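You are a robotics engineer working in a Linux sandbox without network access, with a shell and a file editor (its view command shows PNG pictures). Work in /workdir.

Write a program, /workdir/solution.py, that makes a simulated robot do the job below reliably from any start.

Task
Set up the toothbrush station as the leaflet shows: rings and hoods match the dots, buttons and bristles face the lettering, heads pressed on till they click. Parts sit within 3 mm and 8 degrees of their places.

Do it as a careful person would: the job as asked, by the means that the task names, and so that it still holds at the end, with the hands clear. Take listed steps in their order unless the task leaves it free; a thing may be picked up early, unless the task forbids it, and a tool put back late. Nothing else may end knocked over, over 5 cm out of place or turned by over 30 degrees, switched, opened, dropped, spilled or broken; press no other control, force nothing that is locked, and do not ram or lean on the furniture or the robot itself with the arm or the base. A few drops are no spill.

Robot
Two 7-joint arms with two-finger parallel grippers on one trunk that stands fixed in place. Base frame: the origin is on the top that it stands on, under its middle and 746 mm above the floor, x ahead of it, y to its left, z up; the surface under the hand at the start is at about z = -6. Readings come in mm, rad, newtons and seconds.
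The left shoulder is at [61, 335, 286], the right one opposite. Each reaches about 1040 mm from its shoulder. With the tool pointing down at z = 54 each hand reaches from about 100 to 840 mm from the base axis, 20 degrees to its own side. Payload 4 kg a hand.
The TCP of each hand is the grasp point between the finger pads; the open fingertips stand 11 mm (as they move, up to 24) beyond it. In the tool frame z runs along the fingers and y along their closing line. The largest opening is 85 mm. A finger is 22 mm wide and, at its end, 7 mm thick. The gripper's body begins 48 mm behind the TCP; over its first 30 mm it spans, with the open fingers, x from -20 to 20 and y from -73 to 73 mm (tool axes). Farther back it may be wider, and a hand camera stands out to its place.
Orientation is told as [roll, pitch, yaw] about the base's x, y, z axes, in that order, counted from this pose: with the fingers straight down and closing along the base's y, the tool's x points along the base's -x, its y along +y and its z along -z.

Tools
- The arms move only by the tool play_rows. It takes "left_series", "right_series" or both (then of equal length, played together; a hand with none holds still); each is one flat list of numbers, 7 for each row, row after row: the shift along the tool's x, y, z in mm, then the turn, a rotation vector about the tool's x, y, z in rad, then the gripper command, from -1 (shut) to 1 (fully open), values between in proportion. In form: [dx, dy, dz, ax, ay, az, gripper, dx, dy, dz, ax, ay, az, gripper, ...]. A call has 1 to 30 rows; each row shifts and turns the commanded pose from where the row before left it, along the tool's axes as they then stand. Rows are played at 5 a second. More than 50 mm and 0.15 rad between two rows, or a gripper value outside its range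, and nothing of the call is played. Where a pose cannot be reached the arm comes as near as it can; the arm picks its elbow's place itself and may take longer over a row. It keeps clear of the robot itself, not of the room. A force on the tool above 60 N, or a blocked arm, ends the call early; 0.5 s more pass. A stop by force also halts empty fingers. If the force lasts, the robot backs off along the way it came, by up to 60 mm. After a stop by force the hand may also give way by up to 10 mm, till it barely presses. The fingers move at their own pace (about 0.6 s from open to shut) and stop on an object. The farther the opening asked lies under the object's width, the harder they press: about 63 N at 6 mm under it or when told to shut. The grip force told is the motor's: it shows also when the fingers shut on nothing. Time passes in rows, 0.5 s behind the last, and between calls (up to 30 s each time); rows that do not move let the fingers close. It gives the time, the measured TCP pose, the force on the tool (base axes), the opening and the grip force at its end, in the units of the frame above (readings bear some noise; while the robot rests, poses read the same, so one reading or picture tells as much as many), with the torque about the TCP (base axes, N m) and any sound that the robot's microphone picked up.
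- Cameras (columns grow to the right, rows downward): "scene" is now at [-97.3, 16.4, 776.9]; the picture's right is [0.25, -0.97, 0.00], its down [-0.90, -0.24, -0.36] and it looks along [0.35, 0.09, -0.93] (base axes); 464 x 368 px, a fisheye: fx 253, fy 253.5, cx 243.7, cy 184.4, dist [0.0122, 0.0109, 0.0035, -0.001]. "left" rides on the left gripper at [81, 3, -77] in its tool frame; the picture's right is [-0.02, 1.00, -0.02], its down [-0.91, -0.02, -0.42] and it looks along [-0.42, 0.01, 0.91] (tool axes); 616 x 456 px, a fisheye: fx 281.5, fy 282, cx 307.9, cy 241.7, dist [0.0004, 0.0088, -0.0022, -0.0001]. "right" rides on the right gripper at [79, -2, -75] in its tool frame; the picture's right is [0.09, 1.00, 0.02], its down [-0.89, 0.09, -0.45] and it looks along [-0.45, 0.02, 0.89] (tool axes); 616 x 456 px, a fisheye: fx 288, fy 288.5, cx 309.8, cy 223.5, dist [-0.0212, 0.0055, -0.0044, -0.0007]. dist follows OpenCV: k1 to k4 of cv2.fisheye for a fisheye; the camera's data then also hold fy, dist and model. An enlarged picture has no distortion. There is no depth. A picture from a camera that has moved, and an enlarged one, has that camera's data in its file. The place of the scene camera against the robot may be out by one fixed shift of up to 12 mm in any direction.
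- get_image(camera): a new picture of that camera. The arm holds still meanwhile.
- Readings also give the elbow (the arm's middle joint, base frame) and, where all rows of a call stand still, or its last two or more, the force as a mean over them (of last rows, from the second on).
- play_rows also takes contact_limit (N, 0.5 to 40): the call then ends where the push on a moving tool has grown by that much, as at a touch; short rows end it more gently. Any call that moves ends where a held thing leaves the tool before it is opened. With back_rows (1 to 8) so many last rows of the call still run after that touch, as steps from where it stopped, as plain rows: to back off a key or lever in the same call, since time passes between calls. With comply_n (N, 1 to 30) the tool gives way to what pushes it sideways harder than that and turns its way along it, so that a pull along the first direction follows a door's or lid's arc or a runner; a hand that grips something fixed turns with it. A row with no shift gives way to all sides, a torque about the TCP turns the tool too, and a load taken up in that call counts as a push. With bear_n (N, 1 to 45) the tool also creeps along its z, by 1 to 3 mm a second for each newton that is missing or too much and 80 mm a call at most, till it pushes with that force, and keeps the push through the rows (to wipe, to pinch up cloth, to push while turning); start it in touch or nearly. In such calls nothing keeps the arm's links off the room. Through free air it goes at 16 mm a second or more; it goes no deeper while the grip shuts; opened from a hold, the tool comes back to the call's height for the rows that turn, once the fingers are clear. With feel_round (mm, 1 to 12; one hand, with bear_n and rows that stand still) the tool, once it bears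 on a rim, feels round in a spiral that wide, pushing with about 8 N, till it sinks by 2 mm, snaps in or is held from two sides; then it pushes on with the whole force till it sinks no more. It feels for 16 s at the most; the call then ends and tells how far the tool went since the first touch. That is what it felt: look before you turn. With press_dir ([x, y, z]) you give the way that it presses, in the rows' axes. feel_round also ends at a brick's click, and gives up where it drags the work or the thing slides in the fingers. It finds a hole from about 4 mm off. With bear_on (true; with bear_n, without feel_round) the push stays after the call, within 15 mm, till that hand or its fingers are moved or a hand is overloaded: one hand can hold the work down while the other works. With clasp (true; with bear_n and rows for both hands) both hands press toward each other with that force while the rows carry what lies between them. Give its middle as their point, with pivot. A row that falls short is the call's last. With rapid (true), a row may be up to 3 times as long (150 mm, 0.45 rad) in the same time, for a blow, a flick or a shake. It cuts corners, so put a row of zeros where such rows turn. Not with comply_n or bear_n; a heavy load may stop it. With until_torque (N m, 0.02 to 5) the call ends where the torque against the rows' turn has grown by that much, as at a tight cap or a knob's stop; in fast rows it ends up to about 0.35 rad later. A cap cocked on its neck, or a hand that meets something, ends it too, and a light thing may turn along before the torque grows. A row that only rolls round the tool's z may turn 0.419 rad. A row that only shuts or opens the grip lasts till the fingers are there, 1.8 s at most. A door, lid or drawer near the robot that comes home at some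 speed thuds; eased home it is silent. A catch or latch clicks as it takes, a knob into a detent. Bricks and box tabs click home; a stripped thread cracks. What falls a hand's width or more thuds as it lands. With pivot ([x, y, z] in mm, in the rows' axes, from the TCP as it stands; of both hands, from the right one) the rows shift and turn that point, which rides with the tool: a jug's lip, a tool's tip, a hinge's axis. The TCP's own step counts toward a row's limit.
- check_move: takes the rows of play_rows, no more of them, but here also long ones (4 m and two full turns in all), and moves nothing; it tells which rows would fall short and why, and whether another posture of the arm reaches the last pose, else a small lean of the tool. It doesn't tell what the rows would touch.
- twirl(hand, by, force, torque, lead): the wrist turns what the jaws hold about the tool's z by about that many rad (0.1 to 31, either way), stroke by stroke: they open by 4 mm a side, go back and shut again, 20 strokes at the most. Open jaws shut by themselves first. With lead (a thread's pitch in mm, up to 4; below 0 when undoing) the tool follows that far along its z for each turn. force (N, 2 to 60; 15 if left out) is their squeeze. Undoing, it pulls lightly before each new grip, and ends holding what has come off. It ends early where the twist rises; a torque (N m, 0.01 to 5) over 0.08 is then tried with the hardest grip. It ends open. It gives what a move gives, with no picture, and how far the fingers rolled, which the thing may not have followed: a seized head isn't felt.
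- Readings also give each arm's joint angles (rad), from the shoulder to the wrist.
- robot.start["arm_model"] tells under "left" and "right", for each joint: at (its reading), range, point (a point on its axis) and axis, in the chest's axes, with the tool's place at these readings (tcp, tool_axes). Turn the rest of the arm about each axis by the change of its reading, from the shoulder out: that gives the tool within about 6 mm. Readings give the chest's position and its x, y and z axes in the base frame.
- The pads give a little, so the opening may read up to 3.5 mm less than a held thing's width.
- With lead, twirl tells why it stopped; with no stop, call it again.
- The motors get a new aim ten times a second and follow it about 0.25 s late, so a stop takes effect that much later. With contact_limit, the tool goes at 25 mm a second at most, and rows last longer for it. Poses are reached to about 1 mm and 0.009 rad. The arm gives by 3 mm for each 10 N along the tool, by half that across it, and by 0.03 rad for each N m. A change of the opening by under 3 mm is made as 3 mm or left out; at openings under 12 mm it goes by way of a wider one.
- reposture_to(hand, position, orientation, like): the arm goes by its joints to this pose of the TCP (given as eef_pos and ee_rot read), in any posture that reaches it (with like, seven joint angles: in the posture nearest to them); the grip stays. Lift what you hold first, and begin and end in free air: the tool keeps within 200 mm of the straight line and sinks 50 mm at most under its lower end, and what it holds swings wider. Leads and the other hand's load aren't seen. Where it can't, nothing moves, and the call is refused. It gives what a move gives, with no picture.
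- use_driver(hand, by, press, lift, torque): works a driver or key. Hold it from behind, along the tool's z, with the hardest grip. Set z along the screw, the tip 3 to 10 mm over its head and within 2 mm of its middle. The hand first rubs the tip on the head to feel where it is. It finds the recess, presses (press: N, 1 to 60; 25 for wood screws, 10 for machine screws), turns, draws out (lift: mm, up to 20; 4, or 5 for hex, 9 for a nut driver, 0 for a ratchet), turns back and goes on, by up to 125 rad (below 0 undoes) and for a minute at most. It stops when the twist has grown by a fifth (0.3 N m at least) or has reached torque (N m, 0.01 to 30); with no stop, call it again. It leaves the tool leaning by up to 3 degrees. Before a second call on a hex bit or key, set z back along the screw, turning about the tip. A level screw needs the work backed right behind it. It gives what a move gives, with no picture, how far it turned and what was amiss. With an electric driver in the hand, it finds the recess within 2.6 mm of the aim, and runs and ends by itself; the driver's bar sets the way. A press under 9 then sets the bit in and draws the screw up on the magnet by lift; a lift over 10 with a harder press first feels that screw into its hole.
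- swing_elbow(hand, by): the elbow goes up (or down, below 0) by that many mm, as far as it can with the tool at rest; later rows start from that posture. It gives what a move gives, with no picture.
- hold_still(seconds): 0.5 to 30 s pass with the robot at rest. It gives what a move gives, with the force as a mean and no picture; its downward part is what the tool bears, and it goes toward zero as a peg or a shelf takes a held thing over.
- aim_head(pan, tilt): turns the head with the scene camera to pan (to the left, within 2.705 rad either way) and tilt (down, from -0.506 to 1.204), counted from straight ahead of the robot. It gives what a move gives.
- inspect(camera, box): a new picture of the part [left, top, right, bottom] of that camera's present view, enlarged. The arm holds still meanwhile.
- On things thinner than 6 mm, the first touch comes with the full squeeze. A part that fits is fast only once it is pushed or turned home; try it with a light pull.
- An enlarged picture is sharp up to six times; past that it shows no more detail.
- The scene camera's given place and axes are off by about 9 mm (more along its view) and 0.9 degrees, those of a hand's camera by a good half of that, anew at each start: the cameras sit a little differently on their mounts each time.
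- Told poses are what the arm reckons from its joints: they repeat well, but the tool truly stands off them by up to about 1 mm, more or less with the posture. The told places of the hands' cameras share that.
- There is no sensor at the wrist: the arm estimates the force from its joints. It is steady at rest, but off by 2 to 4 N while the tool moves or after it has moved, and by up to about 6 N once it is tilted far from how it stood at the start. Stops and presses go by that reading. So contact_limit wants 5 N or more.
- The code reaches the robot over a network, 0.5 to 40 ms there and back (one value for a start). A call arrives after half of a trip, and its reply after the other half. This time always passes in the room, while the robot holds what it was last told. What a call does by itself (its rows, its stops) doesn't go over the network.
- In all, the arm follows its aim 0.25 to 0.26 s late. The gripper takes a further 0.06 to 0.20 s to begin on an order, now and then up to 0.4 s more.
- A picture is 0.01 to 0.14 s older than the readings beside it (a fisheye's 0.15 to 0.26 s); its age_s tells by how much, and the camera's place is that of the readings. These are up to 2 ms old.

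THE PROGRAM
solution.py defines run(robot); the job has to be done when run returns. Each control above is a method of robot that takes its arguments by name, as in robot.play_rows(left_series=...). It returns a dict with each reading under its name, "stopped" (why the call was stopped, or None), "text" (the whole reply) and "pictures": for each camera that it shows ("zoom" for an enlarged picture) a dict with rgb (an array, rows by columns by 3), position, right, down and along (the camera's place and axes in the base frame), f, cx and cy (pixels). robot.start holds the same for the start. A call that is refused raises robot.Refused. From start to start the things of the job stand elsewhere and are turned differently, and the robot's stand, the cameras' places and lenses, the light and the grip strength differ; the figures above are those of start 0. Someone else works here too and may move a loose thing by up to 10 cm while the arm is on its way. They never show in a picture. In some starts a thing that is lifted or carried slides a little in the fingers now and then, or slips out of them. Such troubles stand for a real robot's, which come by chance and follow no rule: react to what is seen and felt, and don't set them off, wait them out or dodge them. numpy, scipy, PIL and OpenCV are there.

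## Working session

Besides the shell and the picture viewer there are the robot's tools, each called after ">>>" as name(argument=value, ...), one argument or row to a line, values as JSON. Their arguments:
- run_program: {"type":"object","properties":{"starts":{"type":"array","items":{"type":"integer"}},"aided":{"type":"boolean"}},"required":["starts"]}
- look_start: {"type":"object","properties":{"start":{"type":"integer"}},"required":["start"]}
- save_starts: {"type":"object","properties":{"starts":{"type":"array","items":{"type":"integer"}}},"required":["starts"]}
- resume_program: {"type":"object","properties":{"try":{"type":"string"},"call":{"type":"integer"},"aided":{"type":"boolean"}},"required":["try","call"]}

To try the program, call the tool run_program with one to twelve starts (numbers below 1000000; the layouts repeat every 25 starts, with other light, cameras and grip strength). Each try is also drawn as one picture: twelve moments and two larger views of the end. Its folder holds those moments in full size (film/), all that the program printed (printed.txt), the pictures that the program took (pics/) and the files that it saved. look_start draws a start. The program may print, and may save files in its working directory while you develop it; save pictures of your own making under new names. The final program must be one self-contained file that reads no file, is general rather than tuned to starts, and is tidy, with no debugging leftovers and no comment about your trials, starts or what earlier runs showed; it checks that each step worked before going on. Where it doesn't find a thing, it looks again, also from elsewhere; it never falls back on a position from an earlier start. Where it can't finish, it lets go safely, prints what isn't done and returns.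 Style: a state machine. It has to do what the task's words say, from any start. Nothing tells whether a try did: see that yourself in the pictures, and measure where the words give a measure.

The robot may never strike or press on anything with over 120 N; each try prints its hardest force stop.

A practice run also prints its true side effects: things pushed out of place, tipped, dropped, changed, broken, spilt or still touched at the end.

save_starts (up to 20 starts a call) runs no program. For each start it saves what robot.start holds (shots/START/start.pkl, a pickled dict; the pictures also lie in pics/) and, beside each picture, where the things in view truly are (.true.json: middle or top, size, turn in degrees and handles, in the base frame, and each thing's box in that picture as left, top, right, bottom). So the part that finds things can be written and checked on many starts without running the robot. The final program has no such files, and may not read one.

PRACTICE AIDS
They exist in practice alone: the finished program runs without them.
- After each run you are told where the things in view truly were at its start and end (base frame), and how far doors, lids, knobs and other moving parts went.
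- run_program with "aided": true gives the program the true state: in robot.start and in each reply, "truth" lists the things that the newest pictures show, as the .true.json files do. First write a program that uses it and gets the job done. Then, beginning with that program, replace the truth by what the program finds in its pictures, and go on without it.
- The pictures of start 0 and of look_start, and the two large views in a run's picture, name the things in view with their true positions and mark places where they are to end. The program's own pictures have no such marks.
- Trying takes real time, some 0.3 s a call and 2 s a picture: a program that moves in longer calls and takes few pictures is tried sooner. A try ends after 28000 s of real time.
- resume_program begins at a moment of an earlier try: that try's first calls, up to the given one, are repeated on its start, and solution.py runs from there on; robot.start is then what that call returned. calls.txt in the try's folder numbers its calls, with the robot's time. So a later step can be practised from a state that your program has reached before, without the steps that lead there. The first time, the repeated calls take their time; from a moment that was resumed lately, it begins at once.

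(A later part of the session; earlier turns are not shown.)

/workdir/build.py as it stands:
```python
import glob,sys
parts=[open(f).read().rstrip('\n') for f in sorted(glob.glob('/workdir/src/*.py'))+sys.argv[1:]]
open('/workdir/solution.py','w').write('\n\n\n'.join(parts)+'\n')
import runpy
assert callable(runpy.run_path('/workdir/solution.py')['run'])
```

```bash
cd /workdir && python build.py && rm -f log.txt && wc -l solution.py && grep -n "open(\|pickle\|truth\|print(" solution.py | head -30; sed -n 1,700p solution.py
```

```text
2547 solution.py
2542:        print("Not in place: " + ", ".join(undone) if undone else "The toothbrush station is set up.")
"""Sets up the toothbrush station: timer and tray, beakers, handles, rings, heads, hoods.

Lengths are in mm, angles in rad, poses are 4x4 matrices in the base frame. A part's own frame
has its origin in the middle of its foot, z up and its front (button, bristles) toward -y.
"""
import collections
import contextlib
import copy
import enum
import functools
import itertools

import cv2
import numpy as np
from scipy.optimize import least_squares
from scipy.spatial import ConvexHull
from scipy.spatial.transform import Rotation

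# ---------------------------------------------------------------- geometry

X, Y, Z = np.eye(3)
QUARTER = np.pi / 2


def turn(vector):
    """The pose that turns by a rotation vector."""
    pose = np.eye(4)
    pose[:3, :3] = cv2.Rodrigues(np.array(vector, float))[0]
    return pose


def shift(vector):
    pose = np.eye(4)
    pose[:3, 3] = vector
    return pose


def standing(position, yaw=0.0):
    return shift(position) @ turn(Z * yaw)


def at_height(pose, z):
    return shift(Z * (z - pose[2, 3])) @ pose


def inverse(pose):
    back = np.eye(4)
    back[:3, :3] = pose[:3, :3].T
    back[:3, 3] = -pose[:3, 3] @ pose[:3, :3]
    return back


def apply(pose, points):
    return np.asarray(points, float) @ pose[:3, :3].T + pose[:3, 3]


def rotvec(pose):
    return Rotation.from_matrix(pose[:3, :3]).as_rotvec()


def apart(first, second, distance, angle):
    """Whether two poses differ by more than that."""
    return norm((first - second)[:3, 3]) > distance or norm(rotvec(inverse(first) @ second)) > angle


def heading(vector):
    return float(np.arctan2(vector[1], vector[0]))


def yaw_of(pose):
    return heading(pose[:, 0])


def lean_of(pose):
    return float(np.arccos(np.clip(pose[2, 2], -1, 1)))


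def wrap(angle, period=2 * np.pi):
    return (angle + period / 2) % period - period / 2


def norm(vectors):
    return np.linalg.norm(vectors, axis=-1)


def unit(vectors):
    return vectors / np.maximum(norm(vectors), 1e-9)[..., None]


def outline(z, half_x, half_y=None, corner=None, at=(0.0, 0.0), steps=7):
    """Points round a level rounded rectangle; round a circle if only half_x is given."""
    if half_y is None:
        half_y = corner = half_x
    points = []
    for quarter, (sx, sy) in enumerate(((1, 1), (-1, 1), (-1, -1), (1, -1))):
        for angle in (quarter + np.linspace(0, 1, steps + 1)) * np.pi / 2:
            points.append((at[0] + sx * (half_x - corner) + corner * np.cos(angle),
                           at[1] + sy * (half_y - corner) + corner * np.sin(angle), z))
    points = np.array(points)
    return points[norm(points - np.roll(points, 1, 0)) > 1e-6]


def corners(xs, ys, zs):
    return np.array(list(itertools.product(xs, ys, zs)), float)


def ball(centre, radius):
    """Points all round a centre."""
    return centre + radius * unit(corners((-1, 0, 1), (-1, 0, 1), (-1, 0, 1)))


def area_round(points, margin):
    return np.array([points[:, :2].min(0) - margin, points[:, :2].max(0) + margin])


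def grid(xs, ys, z):
    """Points of a level plane, indexed [y, x]."""
    gx, gy = np.meshgrid(xs, ys)
    return np.stack([gx, gy, np.full(gx.shape, float(z))], -1)


def peaks(score, radius, floor, most):
    """Indices of the highest local maxima of a map, the best first."""
    score = score.astype(np.float32)
    size = 2 * radius + 1
    top = (score >= cv2.dilate(score, np.ones((size, size), np.uint8))) & (score > floor)
    found = []
    for index in np.argwhere(top)[np.argsort(-score[top])]:
        if all(np.abs(index - other).max() > radius for other in found):
            found.append(index)
            if len(found) == most:
                break
    return [tuple(index) for index in found]


# ---------------------------------------------------------------- the parts' shapes


class Solid:
    """A convex body of one paint."""

    def __init__(self, paint, *points, planes=None):
        self.paint = paint
        self.points = np.vstack(points)
        self.planes = np.unique(ConvexHull(self.points).equations.round(5), axis=0) if planes is None else planes

    def moved(self, pose):
        return Solid(self.paint, apply(pose, self.points), planes=self.planes @ inverse(pose))

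    def scaled(self, scale):
        planes = self.planes / np.r_[np.ones(3) * scale, 1]
        return Solid(self.paint, self.points * scale, planes=planes / norm(planes[:, :3])[:, None])

    def skin(self, spacing):
        """Points all over the surface."""
        patches = [self.points]
        for triangle in self.points[ConvexHull(self.points).simplices]:
            count = int(2 * norm(triangle - np.roll(triangle, 1, 0)).max() / spacing) + 1
            weights = [(i, j, count - i - j) for i in range(count + 1) for j in range(count + 1 - i)]
            patches.append(np.array(weights) @ triangle / count)
        points = np.vstack(patches)
        return points[np.unique((points // spacing).astype(int), axis=0, return_index=True)[1]]

    def holds(self, points, margin=0.0):
        return (points @ self.planes[:, :3].T + self.planes[:, 3] < margin).all(-1)

    def hides(self, points, eye, margin=0.0):
        """Which points are out of the eye's sight behind this body, grown by margin."""
        height = points @ self.planes[:, :3].T + self.planes[:, 3] - margin
        rise = (eye - points) @ self.planes[:, :3].T
        rise[np.abs(rise) < 1e-9] = 1e-9
        crossing = -height / rise
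        enter = np.where(rise < 0, crossing, 0.0).max(-1)
        leave = np.where(rise > 0, crossing, 1.0).min(-1)
        return np.maximum(enter, 0.0) < np.minimum(leave, 1.0)


class Shape:
    """Solids, and marks: closed curves on the surface, each with the direction that it faces."""

    def __init__(self, solids, marks=()):
        self.solids = solids
        self.marks = marks
        self.points = np.vstack([solid.points for solid in solids])
        self.middle = (self.points.min(0) + self.points.max(0)) / 2
        self.radius = norm(self.points - self.middle).max()

    def scaled(self, scale):
        return Shape([solid.scaled(scale) for solid in self.solids],
                     [(curve * scale, facing) for curve, facing in self.marks])


def lathe(paint, *profile):
    """A round solid through (z, radius) sections."""
    return Solid(paint, *(outline(z, radius) for z, radius in profile))


def loft(paint, *sections):
    """A solid through (z, half x, half y, corner radius) sections."""
    return Solid(paint, *(outline(*section, steps=4) for section in sections))


def squircle(z, half_x, half_y):
    """Points round a level section of a handle."""
    circle = outline(0, 1, steps=9)
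    return circle / np.linalg.norm(circle, 3, axis=1)[:, None] * (half_x, half_y, 0) + Z * z


def on_front(y, z, *size):
    """A mark on a face that looks toward -y."""
    return outline(y, *size, at=(0, z))[:, [0, 2, 1]], -Y


STATION_TOP = 34.0
WELL_FLOOR = 12.0
COLUMNS = (-75.0, -25.0, 25.0, 75.0)
SOCKET_Y = 28.0
DOTS = np.array([(x, -2.0, STATION_TOP + 0.4) for x in COLUMNS])
DOT_RADIUS = 7.5
WELLS = ([("timer", (72, -37), (14.1,)), ("tray", (-30, -37), (57, 18, 10))]
         + [("beaker", (x, 0), (26.5,)) for x in (135, -135)]
         + [("handle", (x, SOCKET_Y), (15.1, 16.6, 9.1)) for x in COLUMNS[::-1]])
SYMMETRY = {"timer": 24, "beaker": 24, "ring": 24, "tray": 2, "hood": 2, "rack": 2, "board": 2,
            "handle": 1, "head": 1, "station": 1, "leaflet": 1}
RACK_SOCKETS = np.array([(x, 0.0, 6.0) for x in (-84, -28, 28, 84)])

SHAPES = {
    "timer": Shape([lathe("pink", (0, 11), (1, 12), (13, 12), (13.7, 11.3)),
                    lathe("pink", (58.3, 11.3), (59, 12), (71, 12), (72, 11)),
                    lathe("pink", (13.7, 8), (24, 8), (36, 1)), lathe("pink", (36, 1), (48, 8), (58.3, 8))],
                   [(outline(72, 11), Z)]),
    "tray": Shape([loft("black", (34, 53, 13.8, 6.4), (34.1, 53, 13.8, 6.4)),
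                   loft("steel", (0, 53, 14.5, 7), (34, 55, 15.8, 8.3))]),
    "beaker": Shape([lathe("cream", (0, 21.7), (2, 23.2), (78, 27.1))], [(outline(78, 25.1), Z)]),
    "handle": Shape([Solid("white", squircle(0, 11.5, 13), squircle(2, 13.2, 14.6), squircle(104, 13.2, 14.6),
                           squircle(128, 10.4, 11.6)),
                     lathe("collar", (128, 7), (136, 7), (137, 6)),
                     lathe("steel", (137, 2), (160, 2), (161, 1))],
                    [on_front(-14.6, 64.5, 6, 32.3, 0.2), on_front(-15.4, 86.6, 4.7)]),
    "ring": Shape([lathe("own", (0, 10), (0.8, 10.7), (8.8, 10.7))], [(outline(8.8, 7.4), Z), (outline(0, 8), -Z)]),
    "head": Shape([lathe("white", (0, 8.4), (4, 8.4), (14, 6.5)),
                   lathe("white", (14, 6.5), (31, 5.4), (52, 3), (56, 2.8)),
                   loft("white", (55, 4.8, 2.2, 1.3), (56, 5.7, 3.1, 2.3), (76.3, 5.7, 3.1, 2.3), (77.3, 4.8, 2.2, 1.3)),
                   Solid("white", corners((-4.8, 4.8), (-12.4, -2.6), (57, 75.7)))]),
    "hood": Shape([loft("own", (0, 9.3, 10.9, 3.6), (27.2, 9.2, 10.8, 3.7), (29, 7.4, 9.1, 2))],
                  [(outline(0, 7, 8.8, 1.5), -Z)]),
    "station": Shape([loft("grey", (0, 170, 62, 3), (STATION_TOP, 170, 62, 3))],
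                     [(outline(z, DOT_RADIUS, at=(x, y)), Z) for x, y, z in DOTS]
                     + [(outline(STATION_TOP, *size, at=at), Z) for _, at, size in WELLS]),
    "rack": Shape([loft("wood", (0, 112, 30, 1), (24.5, 112, 30, 1))],
                  [(outline(24.5, 15.7, 17.2, 5, at=at), Z) for at in RACK_SOCKETS]),
    "board": Shape([loft("wood", (0, 110, 75, 1), (10, 110, 75, 1))]),
    "leaflet": Shape([Solid("white", corners((-210, 210), (0, 4), [4]), corners((-210, 210), (149, 153), [261])),
                      Solid("white", corners((-210, 210), (0, 186), (0, 4)))]),
}


class Thing:
    """A part or a piece of the surroundings, where it is believed to be."""

    def __init__(self, kind, scale, pose, colour=None):
        self.kind = kind
        self.scale = scale
        self.pose = pose
        self.colour = colour
        self.shape = SHAPES[kind].scaled(scale)
        self.paint = colour or self.shape.solids[0].paint

    def __str__(self):
        return f"{self.colour} {self.kind}" if self.colour else self.kind

    def at(self, pose):
        """The same thing at another pose."""
        twin = copy.copy(self)
        twin.pose = pose
        return twin

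    def grown(self, share):
        return Thing(self.kind, self.scale * (1 + share), self.pose, self.colour) if share else self

    @property
    def middle(self):
        return apply(self.pose, self.shape.middle)

    @property
    def bottom(self):
        return self.points()[:, 2].min()

    @property
    def top(self):
        return self.points()[:, 2].max()

    def point(self, nominal):
        return apply(self.pose, np.asarray(nominal, float) * self.scale)

    def points(self):
        return apply(self.pose, self.shape.points)

    def solids(self):
        return [solid.moved(self.pose) for solid in self.shape.solids]


# ---------------------------------------------------------------- pictures

# Vivid paints: hue and its spread in degrees, least saturation.
HUES = {"red": (351, 22, 0.5), "yellow": (285, 13, 0.7), "green": (218, 33, 0.33), "blue": (126, 27, 0.38),
        "pink": (26, 17, 0.28), "wood": (310, 16, 0.33)}
# Pale paints: redness, blueness and their spread, range of brightness.
GREYS = {"white": (0.07, -0.06, 0.11, -1.0, 2.0), "cream": (0.11, -0.27, 0.17, -1.7, 2.0),
         "bright": (0.07, -0.06, 0.11, 0.2, 2.0), "black": (0.05, -0.02, 0.17, -9.0, -0.8),
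         "dark": (0.05, -0.02, 0.13, -9.0, -0.3)}


def sample(image, pixels):
    """Interpolates an image at pixels[..., (column, row)]; zero outside of it."""
    flat = np.asarray(pixels, np.float32).reshape(-1, 2)
    count = len(flat)
    padded = np.zeros((count // 1024 + 1, 1024, 2), np.float32)
    padded.reshape(-1, 2)[:count] = np.clip(flat, -9, 9999)
    values = cv2.remap(image, padded, None, cv2.INTER_LINEAR).astype(np.float32)
    return values.reshape(-1, *image.shape[2:])[:count].reshape(np.shape(pixels)[:-1] + image.shape[2:])


def tone_of(rgb):
    """Logarithmic colour: redness and blueness against green, and brightness."""
    level = np.log(np.asarray(rgb, np.float32) + 6)
    return np.stack([level[..., 0] - level[..., 1], level[..., 2] - level[..., 1], level.mean(-1)], -1)


def ramp(value, zero, one):
    return np.clip((value - zero) / (one - zero), 0, 1)


def likenesses(tone):
    """For each paint, how much tones look like it. They are counted from the tone of the station's top."""
    red, blue, light = cv2.split(tone)
    saturation, angle = cv2.cartToPolar(red, blue, angleInDegrees=True)
    for paint, (hue, spread, vivid) in HUES.items():
        off = 180 - np.abs(np.abs(angle - hue) - 180)
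        yield paint, ramp(off, spread + 5, spread - 5) * ramp(saturation, 0.75 * vivid, 1.25 * vivid)
    for paint, (redness, blueness, spread, too_dark, too_light) in GREYS.items():
        yield paint, (ramp(cv2.magnitude(red - redness, blue - blueness), spread + 0.03, spread - 0.03)
                      * ramp(light, too_dark - 0.15, too_dark + 0.15) * ramp(light, too_light + 0.15, too_light - 0.15))


class Camera:
    """What is known of one camera: its lens, the errors of its mount and of its arm, its colour cast."""

    def __init__(self, name, picture):
        self.name = name
        self.focal = np.array([picture["f"], picture["fy"]])
        self.centre = np.array([picture["cx"], picture["cy"]])
        self.distortion = np.array(picture["dist"])
        self.size = np.array(picture["rgb"].shape[1::-1])
        self.correction = np.eye(4)
        self.bias = np.zeros(3)
        self.white = np.zeros(3, np.float32)

    def project(self, points):
        """The fisheye picture's pixels for points that are given in the camera's frame."""
        radial = np.maximum(norm(points[:, :2]), 1e-9)
        angle = np.minimum(np.arctan2(radial, points[:, 2]), 1.3)
        bent = angle * (1 + (angle[:, None] ** np.array([2, 4, 6, 8])) @ self.distortion)
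        return points[:, :2] * (bent / radial)[:, None] * self.focal + self.centre

    def box(self, points):
        """The square of the fisheye picture round such points."""
        pixels = self.project(points)
        half = np.clip(np.ptp(pixels, axis=0).max() / 2, 30, self.size[1] / 2 - 20)
        middle = np.clip((pixels.min(0) + pixels.max(0)) / 2, half, self.size - half)
        return [float(v) for v in (*(middle - half), *(middle + half))]


def told_pose(picture):
    pose = shift(picture["position"])
    axes = np.array([picture["right"], picture["down"], picture["along"]]).T
    pose[:3, :3] = Rotation.from_matrix(axes).as_matrix()
    return pose


class View:
    """An enlarged (pinhole) picture. screens are the solids of the robot that stand in it."""
< truncated lines 385-412 >
...een stands.

        Black that fringes a screen counts as a part of it."""
        if not self.layers:
            clear = self.layers["clear"] = np.full(self.rgb.shape[:2], 255, np.uint8)
            for solid in self.screens:
                cv2.fillConvexPoly(clear, cv2.convexHull(self.project(solid.points).astype(np.int32)), 0)
            tone = tone_of(self.rgb) - self.camera.white
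            clear[(cv2.distanceTransform(clear, cv2.DIST_L2, 3) < min(0.1 * self.focal, 50)) & (tone[..., 2] < -0.65)] = 0
            for name, share in likenesses(tone):
                self.layers[name] = (share * clear).astype(np.uint8)
        return self.layers[paint]

    def share(self, paint, pixels):
        return sample(self.layer(paint), pixels) / 255

    def brightness(self, points):
        return tone_of(sample(self.rgb, self.project(points)))[..., 2]

    def project(self, points):
        image = points @ self.matrix[:, :3].T + self.matrix[:, 3]
        return image[..., :2] / np.maximum(image[..., 2:], 1.0)

    def contains(self, pixels, margin=2):
        return ((pixels >= margin) & (pixels < self.size - 1 - margin)).all(-1)

    def shows(self, points):
        return self.share("clear", self.project(points)) > 0.5

    def pixels_per_mm(self, points):
        return self.focal / np.maximum(points @ self.matrix[2, :3] + self.matrix[2, 3], 1.0)


# ---------------------------------------------------------------- the station and the cameras' errors

DOT_TONES = {"red": (1.2, -0.1), "yellow": (0.3, -1.3), "green": (-0.8, -0.6), "blue": (-0.4, 0.5)}

Rated = collections.namedtuple("Rated", "rating thing")


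def dot_rows(view):
    """Stations whose row of four coloured dots a view may show, rated by how clearly their sockets show."""
    step = 2.0
    plane = grid(np.arange(0, 800, step), np.arange(-500, 500, step), STATION_TOP - 5)
    pixels = view.project(plane)
    tone = sample(tone_of(view.rgb), pixels)
    chroma = np.ascontiguousarray(tone[..., :2])
    spot = norm(cv2.GaussianBlur(chroma, (0, 0), 3 / step) - cv2.GaussianBlur(chroma, (0, 0), 8 / step))
    spots = np.array([plane[index] for index in peaks(spot * view.contains(pixels, 8), 6, 0.12, 60)])
    for first, last in itertools.permutations(spots, 2):
        scale = norm(last - first) / (COLUMNS[-1] - COLUMNS[0])
        if 0.8 < scale < 1.2 and norm(np.linspace(first, last, 4)[:, None] - spots).min(1).max() <= 4:
            station = Thing("station", scale, standing((first + last) / 2, heading(last - first)) @ shift(-DOTS.mean(0) * scale))
            between, within = (view.brightness(station.point(corners(xs, [SOCKET_Y], [STATION_TOP]))).mean()
                               for xs in ((-50, 0, 50), COLUMNS))
            if between - within > 0.03:
                yield Rated(between - within, station)


def find_station(views):
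    """The station on which the views agree best, or None."""
    options = [max(rows, key=lambda row: row.rating) for rows in (list(dot_rows(view)) for view in views) if rows]
    return max((thing for _, thing in options), default=None,
               key=lambda one: sum(rating for rating, other in options if not apart(one.pose, other.pose, 20, 0.1)))


def read_dot(view, station, index, reach):
    """Where one dot shows within reach of its expected place: (pixel, tone against the top) or None."""
    step = 0.4
    span = np.arange(-(reach + DOT_RADIUS + 2), reach + DOT_RADIUS + 2, step)
    plane = station.point(grid(span, span, 0) + DOTS[index])
    pixels = view.project(plane)
    if not view.contains(pixels).all():
        return None
    rgb = sample(view.rgb, pixels)
    chroma = tone_of(rgb)[..., :2]
    chroma = chroma - np.median(chroma, (0, 1))
    vivid = cv2.GaussianBlur(norm(chroma), (0, 0), 1.5)
    middle = np.unravel_index(cv2.GaussianBlur(vivid, (0, 0), 4 / step).argmax(), vivid.shape)
    labels = cv2.connectedComponents((vivid > vivid[middle] / 2).astype(np.uint8))[1]
    blob = (labels == labels[middle]).astype(np.uint8)
    brush = cv2.getStructuringElement(cv2.MORPH_ELLIPSE, (11, 11))
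    core, wide = cv2.erode(blob, brush) > 0, cv2.dilate(blob, brush)
    around = cv2.dilate(wide, np.ones((5, 5), np.uint8)) > wide
    if vivid[middle] < 0.25 or not core.any() or not around.any():
        return None
    dot, top = np.median(rgb[core], 0), np.median(rgb[around], 0)
    across = dot - top * (dot @ top) / (top @ top)
    share = np.where(core, 1.0, np.clip((rgb @ across / (dot @ across) - 0.2) / 0.6, 0, 1) * wide)
    centre = (plane * share[..., None]).sum((0, 1)) / share.sum()
    disc = norm(plane - centre) < DOT_RADIUS * station.scale
    if np.abs(share - disc).sum() > 0.2 * disc.sum():
        return None
    return view.project(centre), (tone_of(dot) - tone_of(top))[:2]


def read_dots(views, station, reach):
    """All dots that show clearly, as (view, index, pixel, tone)."""
    seen = ((view, index, read_dot(view, station, index, reach)) for view in views for index in range(4))
    return [(view, index, *dot) for view, index, dot in seen if dot]


def fit_cameras(sightings, station):
    """Fits the cameras' errors to dots seen from many sides. Returns the station and the mean misfit in mm."""
    views = list(dict.fromkeys(view for view, *_ in sightings))
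    cameras = list(dict.fromkeys(view.camera for view in views))
    spread = np.array([5.0, 5.0, 7.0, 0.012, 0.012, 0.012, 0.8, 0.8, 0.8])

    def misfit(x):
        for camera, error in zip(cameras, x[5:].reshape(-1, 9) * spread):
            camera.correction, camera.bias = shift(error[:3]) @ turn(error[3:6]), error[6:]
        for view in views:
            view.settle()
        dots = apply(standing(x[:3], x[3]), DOTS * x[4])
        gaps = [(view.project(dots[index]) - pixel) / view.pixels_per_mm(dots[index])
                for view, index, pixel, _ in sightings]
        return np.concatenate(gaps + [0.4 * x[5:]])

    first = np.r_[station.pose[:3, 3], yaw_of(station.pose), station.scale, np.zeros(9 * len(cameras))]
    rough = least_squares(misfit, first, x_scale="jac").x
    best = least_squares(misfit, rough, x_scale="jac", loss="soft_l1", f_scale=0.6).x
    gaps = misfit(best)[:2 * len(sightings)].reshape(-1, 2)
    return Thing("station", best[4], standing(best[:3], best[3])), float(norm(gaps).mean())


def balance(views, station):
    """Takes the tone of the station's top as each camera's neutral."""
    top = station.point([(x, y, STATION_TOP) for x in (-100, -50, 0, 50, 100) for y in (-2, 54)])
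    for camera in {view.camera for view in views}:
        tones = [tone_of(sample(view.rgb, view.project(top)))[view.shows(top)] for view in views if view.camera is camera]
        camera.white = np.median(np.vstack(tones), 0)
    for view in views:
        view.settle()


def dot_colours(sightings):
    """The colours' names in the order of the station's columns."""
    tones = [np.median([tone for _, at, _, tone in sightings if at == index], 0) for index in range(4)]
    return max(itertools.permutations(DOT_TONES),
               key=lambda names: sum(unit(tone) @ unit(np.array(DOT_TONES[name])) for tone, name in zip(tones, names)))


# ---------------------------------------------------------------- fitting a shape to pictures

GRAZING = 0.12
DRIFT = 0.003  # by how much of their range views from different postures disagree
SCATTER = np.vstack([np.zeros(7), np.random.default_rng(0).normal(size=(39, 7))])
# How far off a thing may be: three shifts and three turns.
ON_SUPPORT = (2, 2, 0.3, 0, 0, 0.2)
NEARBY = (2, 2, 0.3, 0.004, 0.004, 0.15)
IN_HAND = (1.5, 1, 0.5, 0.02, 0.03, 0.03)
IN_SEAT = (1.5, 1.5, 1.5, 0.02, 0.02, 0.1)
ON_SHAFT = (1.5, 1.5, 1.5, 0.02, 0.02, 0)  # how a head is turned shows only from close above
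ANY_WAY = (2, 2, 2, 0.08, 0.08, 0.1)
STATION_PLAY = (1.5, 1.5, 0.3, 0, 0, 0.002)
HOST_PLAY = (1.5, 1.5, 0.3, 0.005, 0.005, 0.01)

Contour = collections.namedtuple("Contour", "points normals painted")


def trace(curve, view):
    """Evenly spaced points round the convex outline of some points, with its outward normals in the picture."""
    pixels = view.project(curve)
    order = cv2.convexHull(pixels.astype(np.float32), returnPoints=False)[:, 0]
    sides = np.roll(pixels[order], -1, 0) - pixels[order]
    ends = np.cumsum(norm(sides))
    count = int(np.clip(2.5 * np.sqrt(ends[-1]), 8, 140))
    way = (np.arange(count) + 0.5) / count * ends[-1]
    side = np.searchsorted(ends, way)
    share = ((ends[side] - way) / np.maximum(norm(sides[side]), 1e-9))[:, None]
    points = curve[order][side] * share + np.roll(curve[order], -1, 0)[side] * (1 - share)
    return points, unit(sides[side])[:, ::-1] * (1, -1)


def contour(thing, view, blockers=()):
    """The edges of a thing that a view should show; painted tells those that border its main paint."""
    solids = thing.solids()
    curves = [solid.points for solid in solids]
    for curve, facing in thing.shape.marks:
        curve = apply(thing.pose, curve)
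        if unit(view.eye - curve.mean(0)) @ thing.pose[:3, :3] @ facing > GRAZING:
            curves.append(curve)
    traces = [trace(curve, view) for curve in curves]
    points, normals = (np.vstack(column) for column in zip(*traces))
    owner = np.repeat(np.arange(len(traces)), [len(found) for found, _ in traces])
    painted = np.isin(owner, [index for index, solid in enumerate(solids) if solid.paint == solids[0].paint])
    pixels = view.project(points)
    seen = view.contains(pixels, 6)
    for index, solid in enumerate(solids if len(solids) > 1 else ()):
        covered = solid.hides(points, view.eye, -0.2)
        if solid.paint == solids[0].paint:
            covered |= painted & solid.hides(points, 2 * points - view.eye, 0.1)
        seen &= ~covered | (owner == index)
    low, high = pixels.min(0), pixels.max(0)
    for solid in (*view.screens, *blockers):
        spread = view.project(solid.points)
        if (spread.min(0) < high).all() and (spread.max(0) > low).all():
            seen[seen] = ~solid.hides(points[seen], view.eye, 0.6)
    return Contour(points[seen], normals[seen], painted[seen])


def edges_near(view, edge, reach):
    """The clearest steps of colour across a contour: their offsets in mm and their strengths from 0 to 1."""
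    zoom = view.pixels_per_mm(edge.points)
    span = int(max(reach * zoom.mean(), 3)) + 3
    steps = np.arange(-span, span + 1)
    lines = view.project(edge.points)[:, None] + edge.normals[:, None] * steps[:, None]
    along = edge.normals[:, None, ::-1] * (1.5, -1.5)
    tone = tone_of(np.mean([sample(view.rgb, lines + side * along) for side in (-1, 0, 1)], 0) + 6)
    change = norm((tone[:, 4:] + tone[:, 3:-1] - tone[:, 1:-3] - tone[:, :-4]) * (1.0, 1.0, 0.5))
    change *= view.contains(lines[:, 2:-2], 4)
    before, here, after = change[:, :-2], change[:, 1:-1], change[:, 2:]
    height = np.where((here > before) & (here >= after), here, 0)
    offsets = steps[3:-3] + 0.5 * (after - before) / np.maximum(2 * here - before - after, 1e-6)
    rows, best = np.arange(len(height))[:, None], np.argsort(-height, 1)[:, :4]
    height = height[rows, best]
    strength = ramp(height, 0.04, 0.14) * np.sqrt(height / np.maximum(height[:, :1], 1e-6))
    return np.where(height > 0, offsets[rows, best], 0) / zoom[:, None], strength


def blur_of(view, edge):
    """How closely, in mm, a contour can be expected to meet the edges in a view."""
    zoom = view.pixels_per_mm(edge.points)
    return np.hypot(0.8 / zoom, 0.2 + view.focal / zoom / 1000)


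def looks_round(thing, views):
    """Whether the views can't tell how a thing is turned about its own axis."""
    if thing.kind == "handle":
        return all(unit(thing.middle - view.eye) @ thing.pose[:3, 1] < 1.5 * GRAZING for view in views)
    return SYMMETRY[thing.kind] > 2


def descend(errors, slopes, offsets, strength, blur, slack):
    """Moves each of many guessed errors to where it meets most edges. Returns the likeliest outcome."""
    for share in (1.0, 1.0, 0.8, 0.6, 0.5, 0.4, 0.3):
        gaps = offsets - (errors @ slopes.T)[..., None]
        weights = strength * np.exp(-0.5 * gaps ** 2 / ((share * slack) ** 2 + blur[:, None] ** 2))
        support = weights.sum(-1) + 0.15
        likelihood = 0.25 * np.log(support).sum(-1) - 0.5 * (errors ** 2).sum(-1)
        weights *= (0.25 / support / blur ** 2)[..., None]
        normal = (slopes.T * weights.sum(-1)[:, None]) @ slopes + np.eye(slopes.shape[1])
        errors = np.linalg.solve(normal, ((weights * offsets).sum(-1) @ slopes)[..., None])[..., 0]
    return errors[likelihood.argmax()]


def fit(thing, views, spread, blockers=(), frame=None, reach=5.0):
    """The thing moved onto the edges in views.

    spread tells how far it may be off: three shifts and three turns, along the axes of frame."""
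    frame = shift(thing.point((0, 0, thing.shape.middle[2]))) if frame is None else frame
    drifts = [DRIFT * norm(view.eye - thing.middle) * (len(views) > 1) for view in views]
    spread = np.array([*spread, 0.03 * (thing.kind == "leaflet"), *np.repeat(drifts, 2)])
    if looks_round(thing, views) and abs(thing.pose[:3, 2] @ frame[:3, 2]) > 0.9:
        spread[5] = 0
    error = np.zeros(len(spread))

    def moved():
        step = error * spread
        return thing.at(frame @ shift(step[:3]) @ turn(step[3:6]) @ inverse(frame) @ thing.pose).grown(step[6])

    for width, guesses in ((reach, 1.3 * SCATTER), (reach / 2, 0.6 * SCATTER[:12]), (1.5, SCATTER[:1])):
        columns, found = [], moved()
        for index, view in enumerate(views):
            own = slice(7 + 2 * index, 9 + 2 * index)
            edge = contour(found, view, blockers)
            if len(edge.points) < 6:
                continue
            edge.points[:] += view.pose[:3, :2] @ (error * spread)[own]
            pixels = view.project(edge.points)
            across = (edge.normals @ view.matrix[:2, :3]
                      - (edge.normals * pixels).sum(1)[:, None] * view.matrix[2, :3]) / view.focal
            lever = np.cross(edge.points - frame[:3, 3], across)
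            swell = ((edge.points - thing.pose[:3, 3]) * across).sum(1)
            slopes = np.zeros((len(across), len(spread)))
            slopes[:, :7] = np.column_stack([across @ frame[:3, :3], lever @ frame[:3, :3], swell])
            slopes[:, own] = edge.normals
            slopes *= spread
            offsets, strength = edges_near(view, edge, width)
            columns.append((slopes, offsets + (slopes @ error)[:, None], strength, blur_of(view, edge)))
        if not columns:
            break
        guesses = error + np.pad(guesses, ((0, 0), (0, 2 * len(views))))
        error = descend(guesses, *(np.concatenate(column) for column in zip(*columns)), width / 4)
    return moved()


def agreement(thing, views, blockers=()):
    """The shares of a thing's visible contour that lie on edges and that have its paint inside."""
    hits, paints = [], []
    for view in views:
```

```bash
cd /workdir && python build.py && rm -f log.txt && md5sum solution.py && cp solution.py dev/final_a.py && tail -60 solution.py && ls runs | tail -5
```

```text
f9945641c678fbc55dbb3eb48200d773  solution.py
            if (part.kind == "handle" and not (seat.holds(seen, station) and shade(seen, views, blockers) > 0.2)
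                    or part.kind == "head" and banding(seen, views, blockers) < -0.1):
                seen = fit(oriented(seen, views, blockers), views, IN_SEAT, blockers)
            part.pose = seen.pose
            if views and agreement(part, views, blockers)[0] < (0.5 if seat.holds(part, station) or seat.below else 0.72):
                seat.part = None
                self.lose(part)
            elif seat.holds(part, station):
                seat.bed(station)
            elif seat.tries < MOST_TRIES:
                seat.part = None
            seat.inspected = True
        return State.SEARCH if self.lost else State.CHOOSE

    def search(self):
        """Looks round where parts were last seen, and over the whole table if that doesn't do."""
        while self.lost:
            for lead in self.look_near(self.lost.pop(), SURE):
                self.look_near(lead, LIKELY)
        return State.SURVEY if self.missing() and self.surveys < MOST_SURVEYS else State.CHOOSE

    def recover(self):
        """Goes on after a move that was cut short or a part that left the fingers."""
        arm = self.arm
        if "the robot's body" in arm.text:
            arm.back_off()
        if not self.seats:
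            return State.SURVEY if self.scene and self.surveys < MOST_SURVEYS else State.FINISH
        if self.held is None:
            if self.move:
                arm.failed.append(self.move.pick)
            return State.SEARCH if self.lost else State.CHOOSE
        arm.grip(arm.asked)
        if self.holding() and not self.scene.rack_of(self.move.part.at(arm.pose @ self.held)):
            return self.miss(State.CARRY, 3)
        if self.holding():
            self.seat, self.goal = None, self.origin
            arm.failed.append(self.move.pick)
            arm.feel(self.place)
        if norm((arm.pose - self.place)[:2, 3]) < 8:
            return State.RELEASE
        self.move.part.pose, self.held = arm.pose @ self.held, None
        arm.grip(self.move.opening)
        return self.lose(self.move.part)

    def finish(self):
        """Sets down what is still held, takes the hands away and tells what isn't done."""
        with contextlib.suppress(Halted, self.robot.Refused):
            if self.held is not None:
                self.arm.feel(at_height(self.arm.aim, self.scene.table))
                self.arm.grip(self.move.opening)
            if self.scene:
                self.park(self.arm)
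        undone = [str(seat) for seat in self.seats if seat.part is None] if self.seats else ["any part (no station seen)"]
        print("Not in place: " + ", ".join(undone) if undone else "The toothbrush station is set up.")
        return State.DONE


def run(robot):
    Job(robot).run()
067_start120
067_start121
067_start124
067_start143
067_start144
```

>>> run_program(
  starts=[200,203,206,209,212,215],
  aided=false,
)

```text
start 200: the program ran to its end; ended at 1480 s after 944 calls; force stops 0; side effects: none; picture: runs/068_start200/film.png
truly, at the start (base frame, mm): toothbrush handle middle [209.0, 358.0, 83.0], turned -160.0 degrees; red ring middle [340.0, -335.0, 9.0], turned -38.0 degrees; red hood middle [236.0, -459.0, 9.0], turned 20.0 degrees; toothbrush handle middle [197.0, 301.0, 83.0], turned -134.0 degrees; yellow ring middle [325.0, -243.0, -1.0], turned -124.0 degrees; yellow hood middle [392.0, -116.0, 9.0], turned -3.0 degrees; toothbrush handle middle [185.0, 245.0, 83.0], turned 80.0 degrees; green ring middle [553.0, -370.0, -1.0], turned 92.0 degrees; green hood middle [377.0, -485.0, 19.0], turned 141.0 degrees; toothbrush handle middle [173.0, 189.0, 83.0], turned 46.0 degrees; blue ring middle [174.0, -69.0, -1.0], turned -101.0 degrees; blue hood middle [148.0, -384.0, 9.0], turned 66.0 degrees; rinsing beaker middle [390.0, 494.0, 35.0], turned 147.0 degrees; rinsing beaker middle [364.0, 268.0, 35.0], turned -56.0 degrees; floss tray middle [20.0, -139.0, 12.0], turned 104.0 degrees; sand timer middle [437.0, 9.0, 31.0], turned -126.0 degrees
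truly, at the end (base frame, mm): toothbrush handle middle [319.0, -89.0, 90.0], turned -93.0 degrees; red ring middle [327.0, 66.0, 143.0], turned -41.0 degrees; red hood middle [323.0, 67.0, 216.0], turned 87.0 degrees; toothbrush handle middle [327.0, 66.0, 90.0], turned -93.0 degrees; yellow ring middle [324.0, 13.0, 143.0], turned 9.0 degrees; yellow hood middle [320.0, 15.0, 216.0], turned 87.0 degrees; toothbrush handle middle [325.0, 14.0, 90.0], turned -94.0 degrees; green ring middle [322.0, -38.0, 143.0], turned 151.0 degrees; green hood middle [317.0, -36.0, 216.0], turned -93.0 degrees; toothbrush handle middle [322.0, -37.0, 90.0], turned -94.0 degrees; blue ring middle [320.0, -89.0, 143.0], turned -105.0 degrees; blue hood middle [314.0, -89.0, 216.0], turned -93.0 degrees; rinsing beaker middle [304.0, 129.0, 47.0], turned 84.0 degrees; rinsing beaker middle [287.0, -148.0, 47.0], turned -104.0 degrees; floss tray middle [259.0, 23.0, 24.0], turned -93.0 degrees; sand timer middle [253.0, -82.0, 44.0], turned -114.0 degrees
The toothbrush station is set up.

start 203: the program ran to its end; ended at 1328 s after 848 calls; force stops 0; side effects: none; picture: runs/068_start203/film.png
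truly, at the start (base frame, mm): toothbrush handle middle [270.0, 347.0, 78.0], turned 2.0 degrees; red ring middle [385.0, -374.0, 2.0], turned -33.0 degrees; red hood middle [125.0, -417.0, 11.0], turned -162.0 degrees; toothbrush handle middle [261.0, 296.0, 78.0], turned -14.0 degrees; yellow ring middle [405.0, -512.0, 2.0], turned -131.0 degrees; yellow hood middle [241.0, -332.0, 21.0], turned -86.0 degrees; toothbrush handle middle [252.0, 244.0, 78.0], turned -177.0 degrees; green ring middle [515.0, -394.0, 2.0], turned 11.0 degrees; green hood middle [108.0, -139.0, 11.0], turned 119.0 degrees; toothbrush handle middle [242.0, 193.0, 78.0], turned -19.0 degrees; blue ring middle [323.0, -556.0, 2.0], turned 160.0 degrees; blue hood middle [377.0, -324.0, 11.0], turned -83.0 degrees; rinsing beaker middle [103.0, 224.0, 34.0], turned 131.0 degrees; rinsing beaker middle [351.0, 235.0, 34.0], turned -23.0 degrees; floss tray middle [11.0, -199.0, 14.0], turned -109.0 degrees; sand timer middle [456.0, 294.0, 31.0], turned -102.0 degrees
truly, at the end (base frame, mm): toothbrush handle middle [307.0, 7.0, 84.0], turned -99.0 degrees; red ring middle [307.0, 7.0, 132.0], turned 48.0 degrees; red hood middle [303.0, 7.0, 198.0], turned -100.0 degrees; toothbrush handle middle [299.0, -38.0, 84.0], turned -99.0 degrees; yellow ring middle [299.0, -38.0, 132.0], turned -51.0 degrees; yellow hood middle [294.0, -37.0, 198.0], turned 81.0 degrees; toothbrush handle middle [292.0, -85.0, 84.0], turned -100.0 degrees; green ring middle [292.0, -85.0, 132.0], turned 75.0 degrees; green hood middle [288.0, -85.0, 198.0], turned -99.0 degrees; toothbrush handle middle [285.0, -131.0, 84.0], turned -99.0 degrees; blue ring middle [285.0, -131.0, 132.0], turned -105.0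 degrees; blue hood middle [282.0, -129.0, 198.0], turned 81.0 degrees; rinsing beaker middle [290.0, 65.0, 45.0], turned -103.0 degrees; rinsing beaker middle [250.0, -181.0, 45.0], turned -77.0 degrees; floss tray middle [241.0, -25.0, 25.0], turned 81.0 degrees; sand timer middle [225.0, -119.0, 42.0], turned -172.0 degrees
The toothbrush station is set up.

start 206: the program ran to its end; ended at 1216 s after 826 calls; force stops 0; side effects: none; picture: runs/068_start206/film.png
truly, at the start (base frame, mm): toothbrush handle middle [221.0, 325.0, 82.0], turned -79.0 degrees; red hood middle [126.0, -112.0, 14.0], turned 24.0 degrees; toothbrush handle middle [202.0, 275.0, 82.0], turned -103.0 degrees; yellow ring middle [370.0, -305.0, 4.0], turned 172.0 degrees; yellow hood middle [124.0, -232.0, 14.0], turned 63.0 degrees; toothbrush handle middle [182.0, 226.0, 82.0], turned -119.0 degrees; green hood middle [236.0, -517.0, 14.0], turned -2.0 degrees; toothbrush handle middle [163.0, 176.0, 82.0], turned 12.0 degrees; blue ring middle [151.0, -278.0, 14.0], turned 43.0 degrees; blue hood middle [326.0, -388.0, 14.0], turned 70.0 degrees; rinsing beaker middle [387.0, 133.0, 37.0], turned -67.0 degrees; rinsing beaker middle [482.0, 333.0, 37.0], turned -174.0 degrees; floss tray middle [386.0, -81.0, 16.0], turned 95.0 degrees; sand timer middle [393.0, 218.0, 34.0], turned -68.0 degrees; brush head middle [265.0, -328.0, 47.0], turned -80.0 degrees; brush head middle [275.0, -371.0, 47.0], turned -99.0 degrees
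truly, at the end (base frame, mm): toothbrush handle middle [317.0, -2.0, 88.0], turned -100.0 degrees; red ring middle [317.0, -3.0, 137.0], turned 31.0 degrees; red hood middle [312.0, -1.0, 204.0], turned 81.0 degrees; toothbrush handle middle [309.0, -50.0, 88.0], turned -100.0 degrees; yellow ring middle [309.0, -51.0, 137.0], turned -140.0 degrees; yellow hood middle [306.0, -49.0, 204.0], turned 81.0 degrees; toothbrush handle middle [301.0, -96.0, 88.0], turned -100.0 degrees; green ring middle [301.0, -96.0, 137.0], turned 113.0 degrees; green hood middle [297.0, -95.0, 204.0], turned 81.0 degrees; toothbrush handle middle [294.0, -143.0, 88.0], turned -100.0 degrees; blue ring middle [293.0, -143.0, 137.0], turned -26.0 degrees; blue hood middle [290.0, -143.0, 204.0], turned 80.0 degrees; rinsing beaker middle [258.0, -194.0, 48.0], turned -106.0 degrees; rinsing beaker middle [300.0, 57.0, 48.0], turned 132.0 degrees; floss tray middle [249.0, -35.0, 27.0], turned 80.0 degrees; sand timer middle [233.0, -130.0, 45.0], turned -122.0 degrees
The toothbrush station is set up.

start 209: the program ran to its end; ended at 1444 s after 940 calls; force stops 0; side effects: none; picture: runs/068_start209/film.png
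truly, at the start (base frame, mm): toothbrush handle middle [217.0, 455.0, 78.0], turned -91.0 degrees; red ring middle [219.0, -255.0, -5.0], turned 44.0 degrees; red hood middle [261.0, -434.0, 15.0], turned -108.0 degrees; toothbrush handle middle [231.0, 400.0, 78.0], turned 76.0 degrees; yellow ring middle [207.0, -67.0, -5.0], turned -39.0 degrees; yellow hood middle [403.0, -425.0, 15.0], turned 171.0 degrees; toothbrush handle middle [244.0, 345.0, 78.0], turned -85.0 degrees; green ring middle [100.0, -223.0, -5.0], turned -64.0 degrees; green hood middle [155.0, -103.0, 6.0], turned -166.0 degrees; toothbrush handle middle [257.0, 290.0, 78.0], turned 6.0 degrees; blue ring middle [401.0, 49.0, -5.0], turned 167.0 degrees; blue hood middle [464.0, -401.0, 6.0], turned 40.0 degrees; rinsing beaker middle [384.0, 377.0, 30.0], turned -9.0 degrees; rinsing beaker middle [381.0, 302.0, 30.0], turned 152.0 degrees; floss tray middle [583.0, -283.0, 8.0], turned 145.0 degrees; sand timer middle [167.0, -4.0, 27.0], turned 154.0 degrees
truly, at the end (base frame, mm): toothbrush handle middle [329.0, 82.0, 84.0], turned -86.0 degrees; red ring middle [329.0, 82.0, 137.0], turned -44.0 degrees; red hood middle [325.0, 82.0, 208.0], turned -87.0 degrees; toothbrush handle middle [332.0, 32.0, 84.0], turned -86.0 degrees; yellow ring middle [331.0, 32.0, 137.0], turned -10.0 degrees; yellow hood middle [328.0, 32.0, 208.0], turned -87.0 degrees; toothbrush handle middle [335.0, -20.0, 84.0], turned -86.0 degrees; green ring middle [335.0, -19.0, 137.0], turned -179.0 degrees; green hood middle [331.0, -21.0, 208.0], turned -87.0 degrees; toothbrush handle middle [339.0, -70.0, 84.0], turned -86.0 degrees; blue ring middle [338.0, -70.0, 137.0], turned 141.0 degrees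; blue hood middle [335.0, -70.0, 208.0], turned 93.0 degrees; rinsing beaker middle [298.0, 140.0, 43.0], turned -65.0 degrees; rinsing beaker middle [314.0, -131.0, 43.0], turned 140.0 degrees; floss tray middle [266.0, 33.0, 20.0], turned -87.0 degrees; sand timer middle [273.0, -71.0, 39.0], turned 128.0 degrees
The toothbrush station is set up.

start 212: the program ran to its end; ended at 1956 s after 1178 calls; force stops 0; side effects: none; picture: runs/068_start212/film.png
truly, at the start (base frame, mm): toothbrush handle middle [230.0, 492.0, 83.0], turned 90.0 degrees; red ring middle [568.0, -167.0, -2.0], turned 98.0 degrees; red hood middle [165.0, 16.0, 8.0], turned 50.0 degrees; toothbrush handle middle [250.0, 437.0, 83.0], turned 55.0 degrees; yellow ring middle [223.0, -312.0, -2.0], turned -38.0 degrees; yellow hood middle [488.0, -165.0, 8.0], turned 105.0 degrees; toothbrush handle middle [270.0, 383.0, 83.0], turned -63.0 degrees; green ring middle [176.0, -321.0, -2.0], turned -63.0 degrees; green hood middle [175.0, -222.0, 8.0], turned -167.0 degrees; toothbrush handle middle [290.0, 328.0, 83.0], turned 53.0 degrees; blue ring middle [409.0, 43.0, -2.0], turned 127.0 degrees; blue hood middle [155.0, -64.0, 8.0], turned -99.0 degrees; rinsing beaker middle [406.0, 374.0, 34.0], turned 20.0 degrees; rinsing beaker middle [503.0, 476.0, 34.0], turned 159.0 degrees; floss tray middle [518.0, -253.0, 11.0], turned -60.0 degrees; sand timer middle [137.0, 430.0, 31.0], turned -119.0 degrees
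truly, at the end (base frame, mm): toothbrush handle middle [329.0, 104.0, 89.0], turned -93.0 degrees; red ring middle [332.0, 156.0, 143.0], turned -172.0 degrees; red hood middle [328.0, 156.0, 217.0], turned 86.0 degrees; toothbrush handle middle [322.0, 0.0, 89.0], turned -93.0 degrees; yellow ring middle [328.0, 103.0, 143.0], turned -100.0 degrees; yellow hood middle [324.0, 105.0, 217.0], turned 86.0 degrees; toothbrush handle middle [326.0, 53.0, 89.0], turned -94.0 degrees; green ring middle [326.0, 53.0, 143.0], turned -142.0 degrees; green hood middle [322.0, 52.0, 217.0], turned -94.0 degrees; toothbrush handle middle [332.0, 156.0, 89.0], turned -93.0 degrees; blue ring middle [321.0, 1.0, 143.0], turned -147.0 degrees; blue hood middle [317.0, 0.0, 217.0], turned -94.0 degrees; rinsing beaker middle [289.0, -59.0, 46.0], turned -59.0 degrees; rinsing beaker middle [309.0, 220.0, 46.0], turned 125.0 degrees; floss tray middle [263.0, 113.0, 23.0], turned 86.0 degrees; sand timer middle [255.0, 9.0, 43.0], turned 147.0 degrees
The toothbrush station is set up.

start 215: the program ran to its end; ended at 5755 s after 3216 calls; force stops 0; side effects: none; picture: runs/068_start215/film.png
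truly, at the start (base frame, mm): toothbrush handle middle [178.0, 348.0, 81.0], turned 81.0 degrees; red ring middle [468.0, -133.0, -3.0], turned -47.0 degrees; red hood middle [602.0, -413.0, 8.0], turned 123.0 degrees; toothbrush handle middle [194.0, 294.0, 82.0], turned -176.0 degrees; yellow ring middle [531.0, -247.0, -3.0], turned -107.0 degrees; yellow hood middle [274.0, -395.0, 8.0], turned -91.0 degrees; toothbrush handle middle [210.0, 239.0, 82.0], turned -42.0 degrees; green ring middle [293.0, -547.0, -3.0], turned 152.0 degrees; green hood middle [214.0, -25.0, 8.0], turned -106.0 degrees; toothbrush handle middle [226.0, 185.0, 81.0], turned 15.0 degrees; blue ring middle [511.0, -203.0, -3.0], turned -132.0 degrees; blue hood middle [234.0, -261.0, 8.0], turned -122.0 degrees; rinsing beaker middle [445.0, 362.0, 33.0], turned -139.0 degrees; rinsing beaker middle [360.0, 334.0, 33.0], turned -156.0 degrees; floss tray middle [544.0, -403.0, 10.0], turned 110.0 degrees; sand timer middle [323.0, 272.0, 29.0], turned -128.0 degrees
truly, at the end (base frame, mm): toothbrush handle middle [356.0, -2.0, 87.0], turned -78.0 degrees; red ring middle [356.0, -2.0, 140.0], turned 44.0 degrees; red hood middle [602.0, -413.0, 8.0], turned 123.0 degrees; toothbrush handle middle [366.0, -53.0, 87.0], turned -76.0 degrees; yellow ring middle [366.0, -53.0, 140.0], turned -72.0 degrees; yellow hood middle [362.0, -53.0, 212.0], turned 102.0 degrees; toothbrush handle middle [377.0, -103.0, 87.0], turned -77.0 degrees; green ring middle [377.0, -102.0, 140.0], turned -103.0 degrees; green hood middle [214.0, -25.0, 8.0], turned -106.0 degrees; toothbrush handle middle [387.0, -152.0, 87.0], turned -79.0 degrees; blue ring middle [387.0, -152.0, 140.0], turned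 -128.0 degrees; blue hood middle [234.0, -261.0, 8.0], turned -122.0 degrees; rinsing beaker middle [316.0, 50.0, 45.0], turned 172.0 degrees; rinsing beaker middle [372.0, -218.0, 45.0], turned 141.0 degrees; floss tray middle [301.0, -61.0, 22.0], turned -78.0 degrees; sand timer middle [323.0, -163.0, 42.0], turned 169.0 degrees
Not in place: handle, blue ring, green ring, red ring, head, head, head, blue hood, green hood, red hood
```

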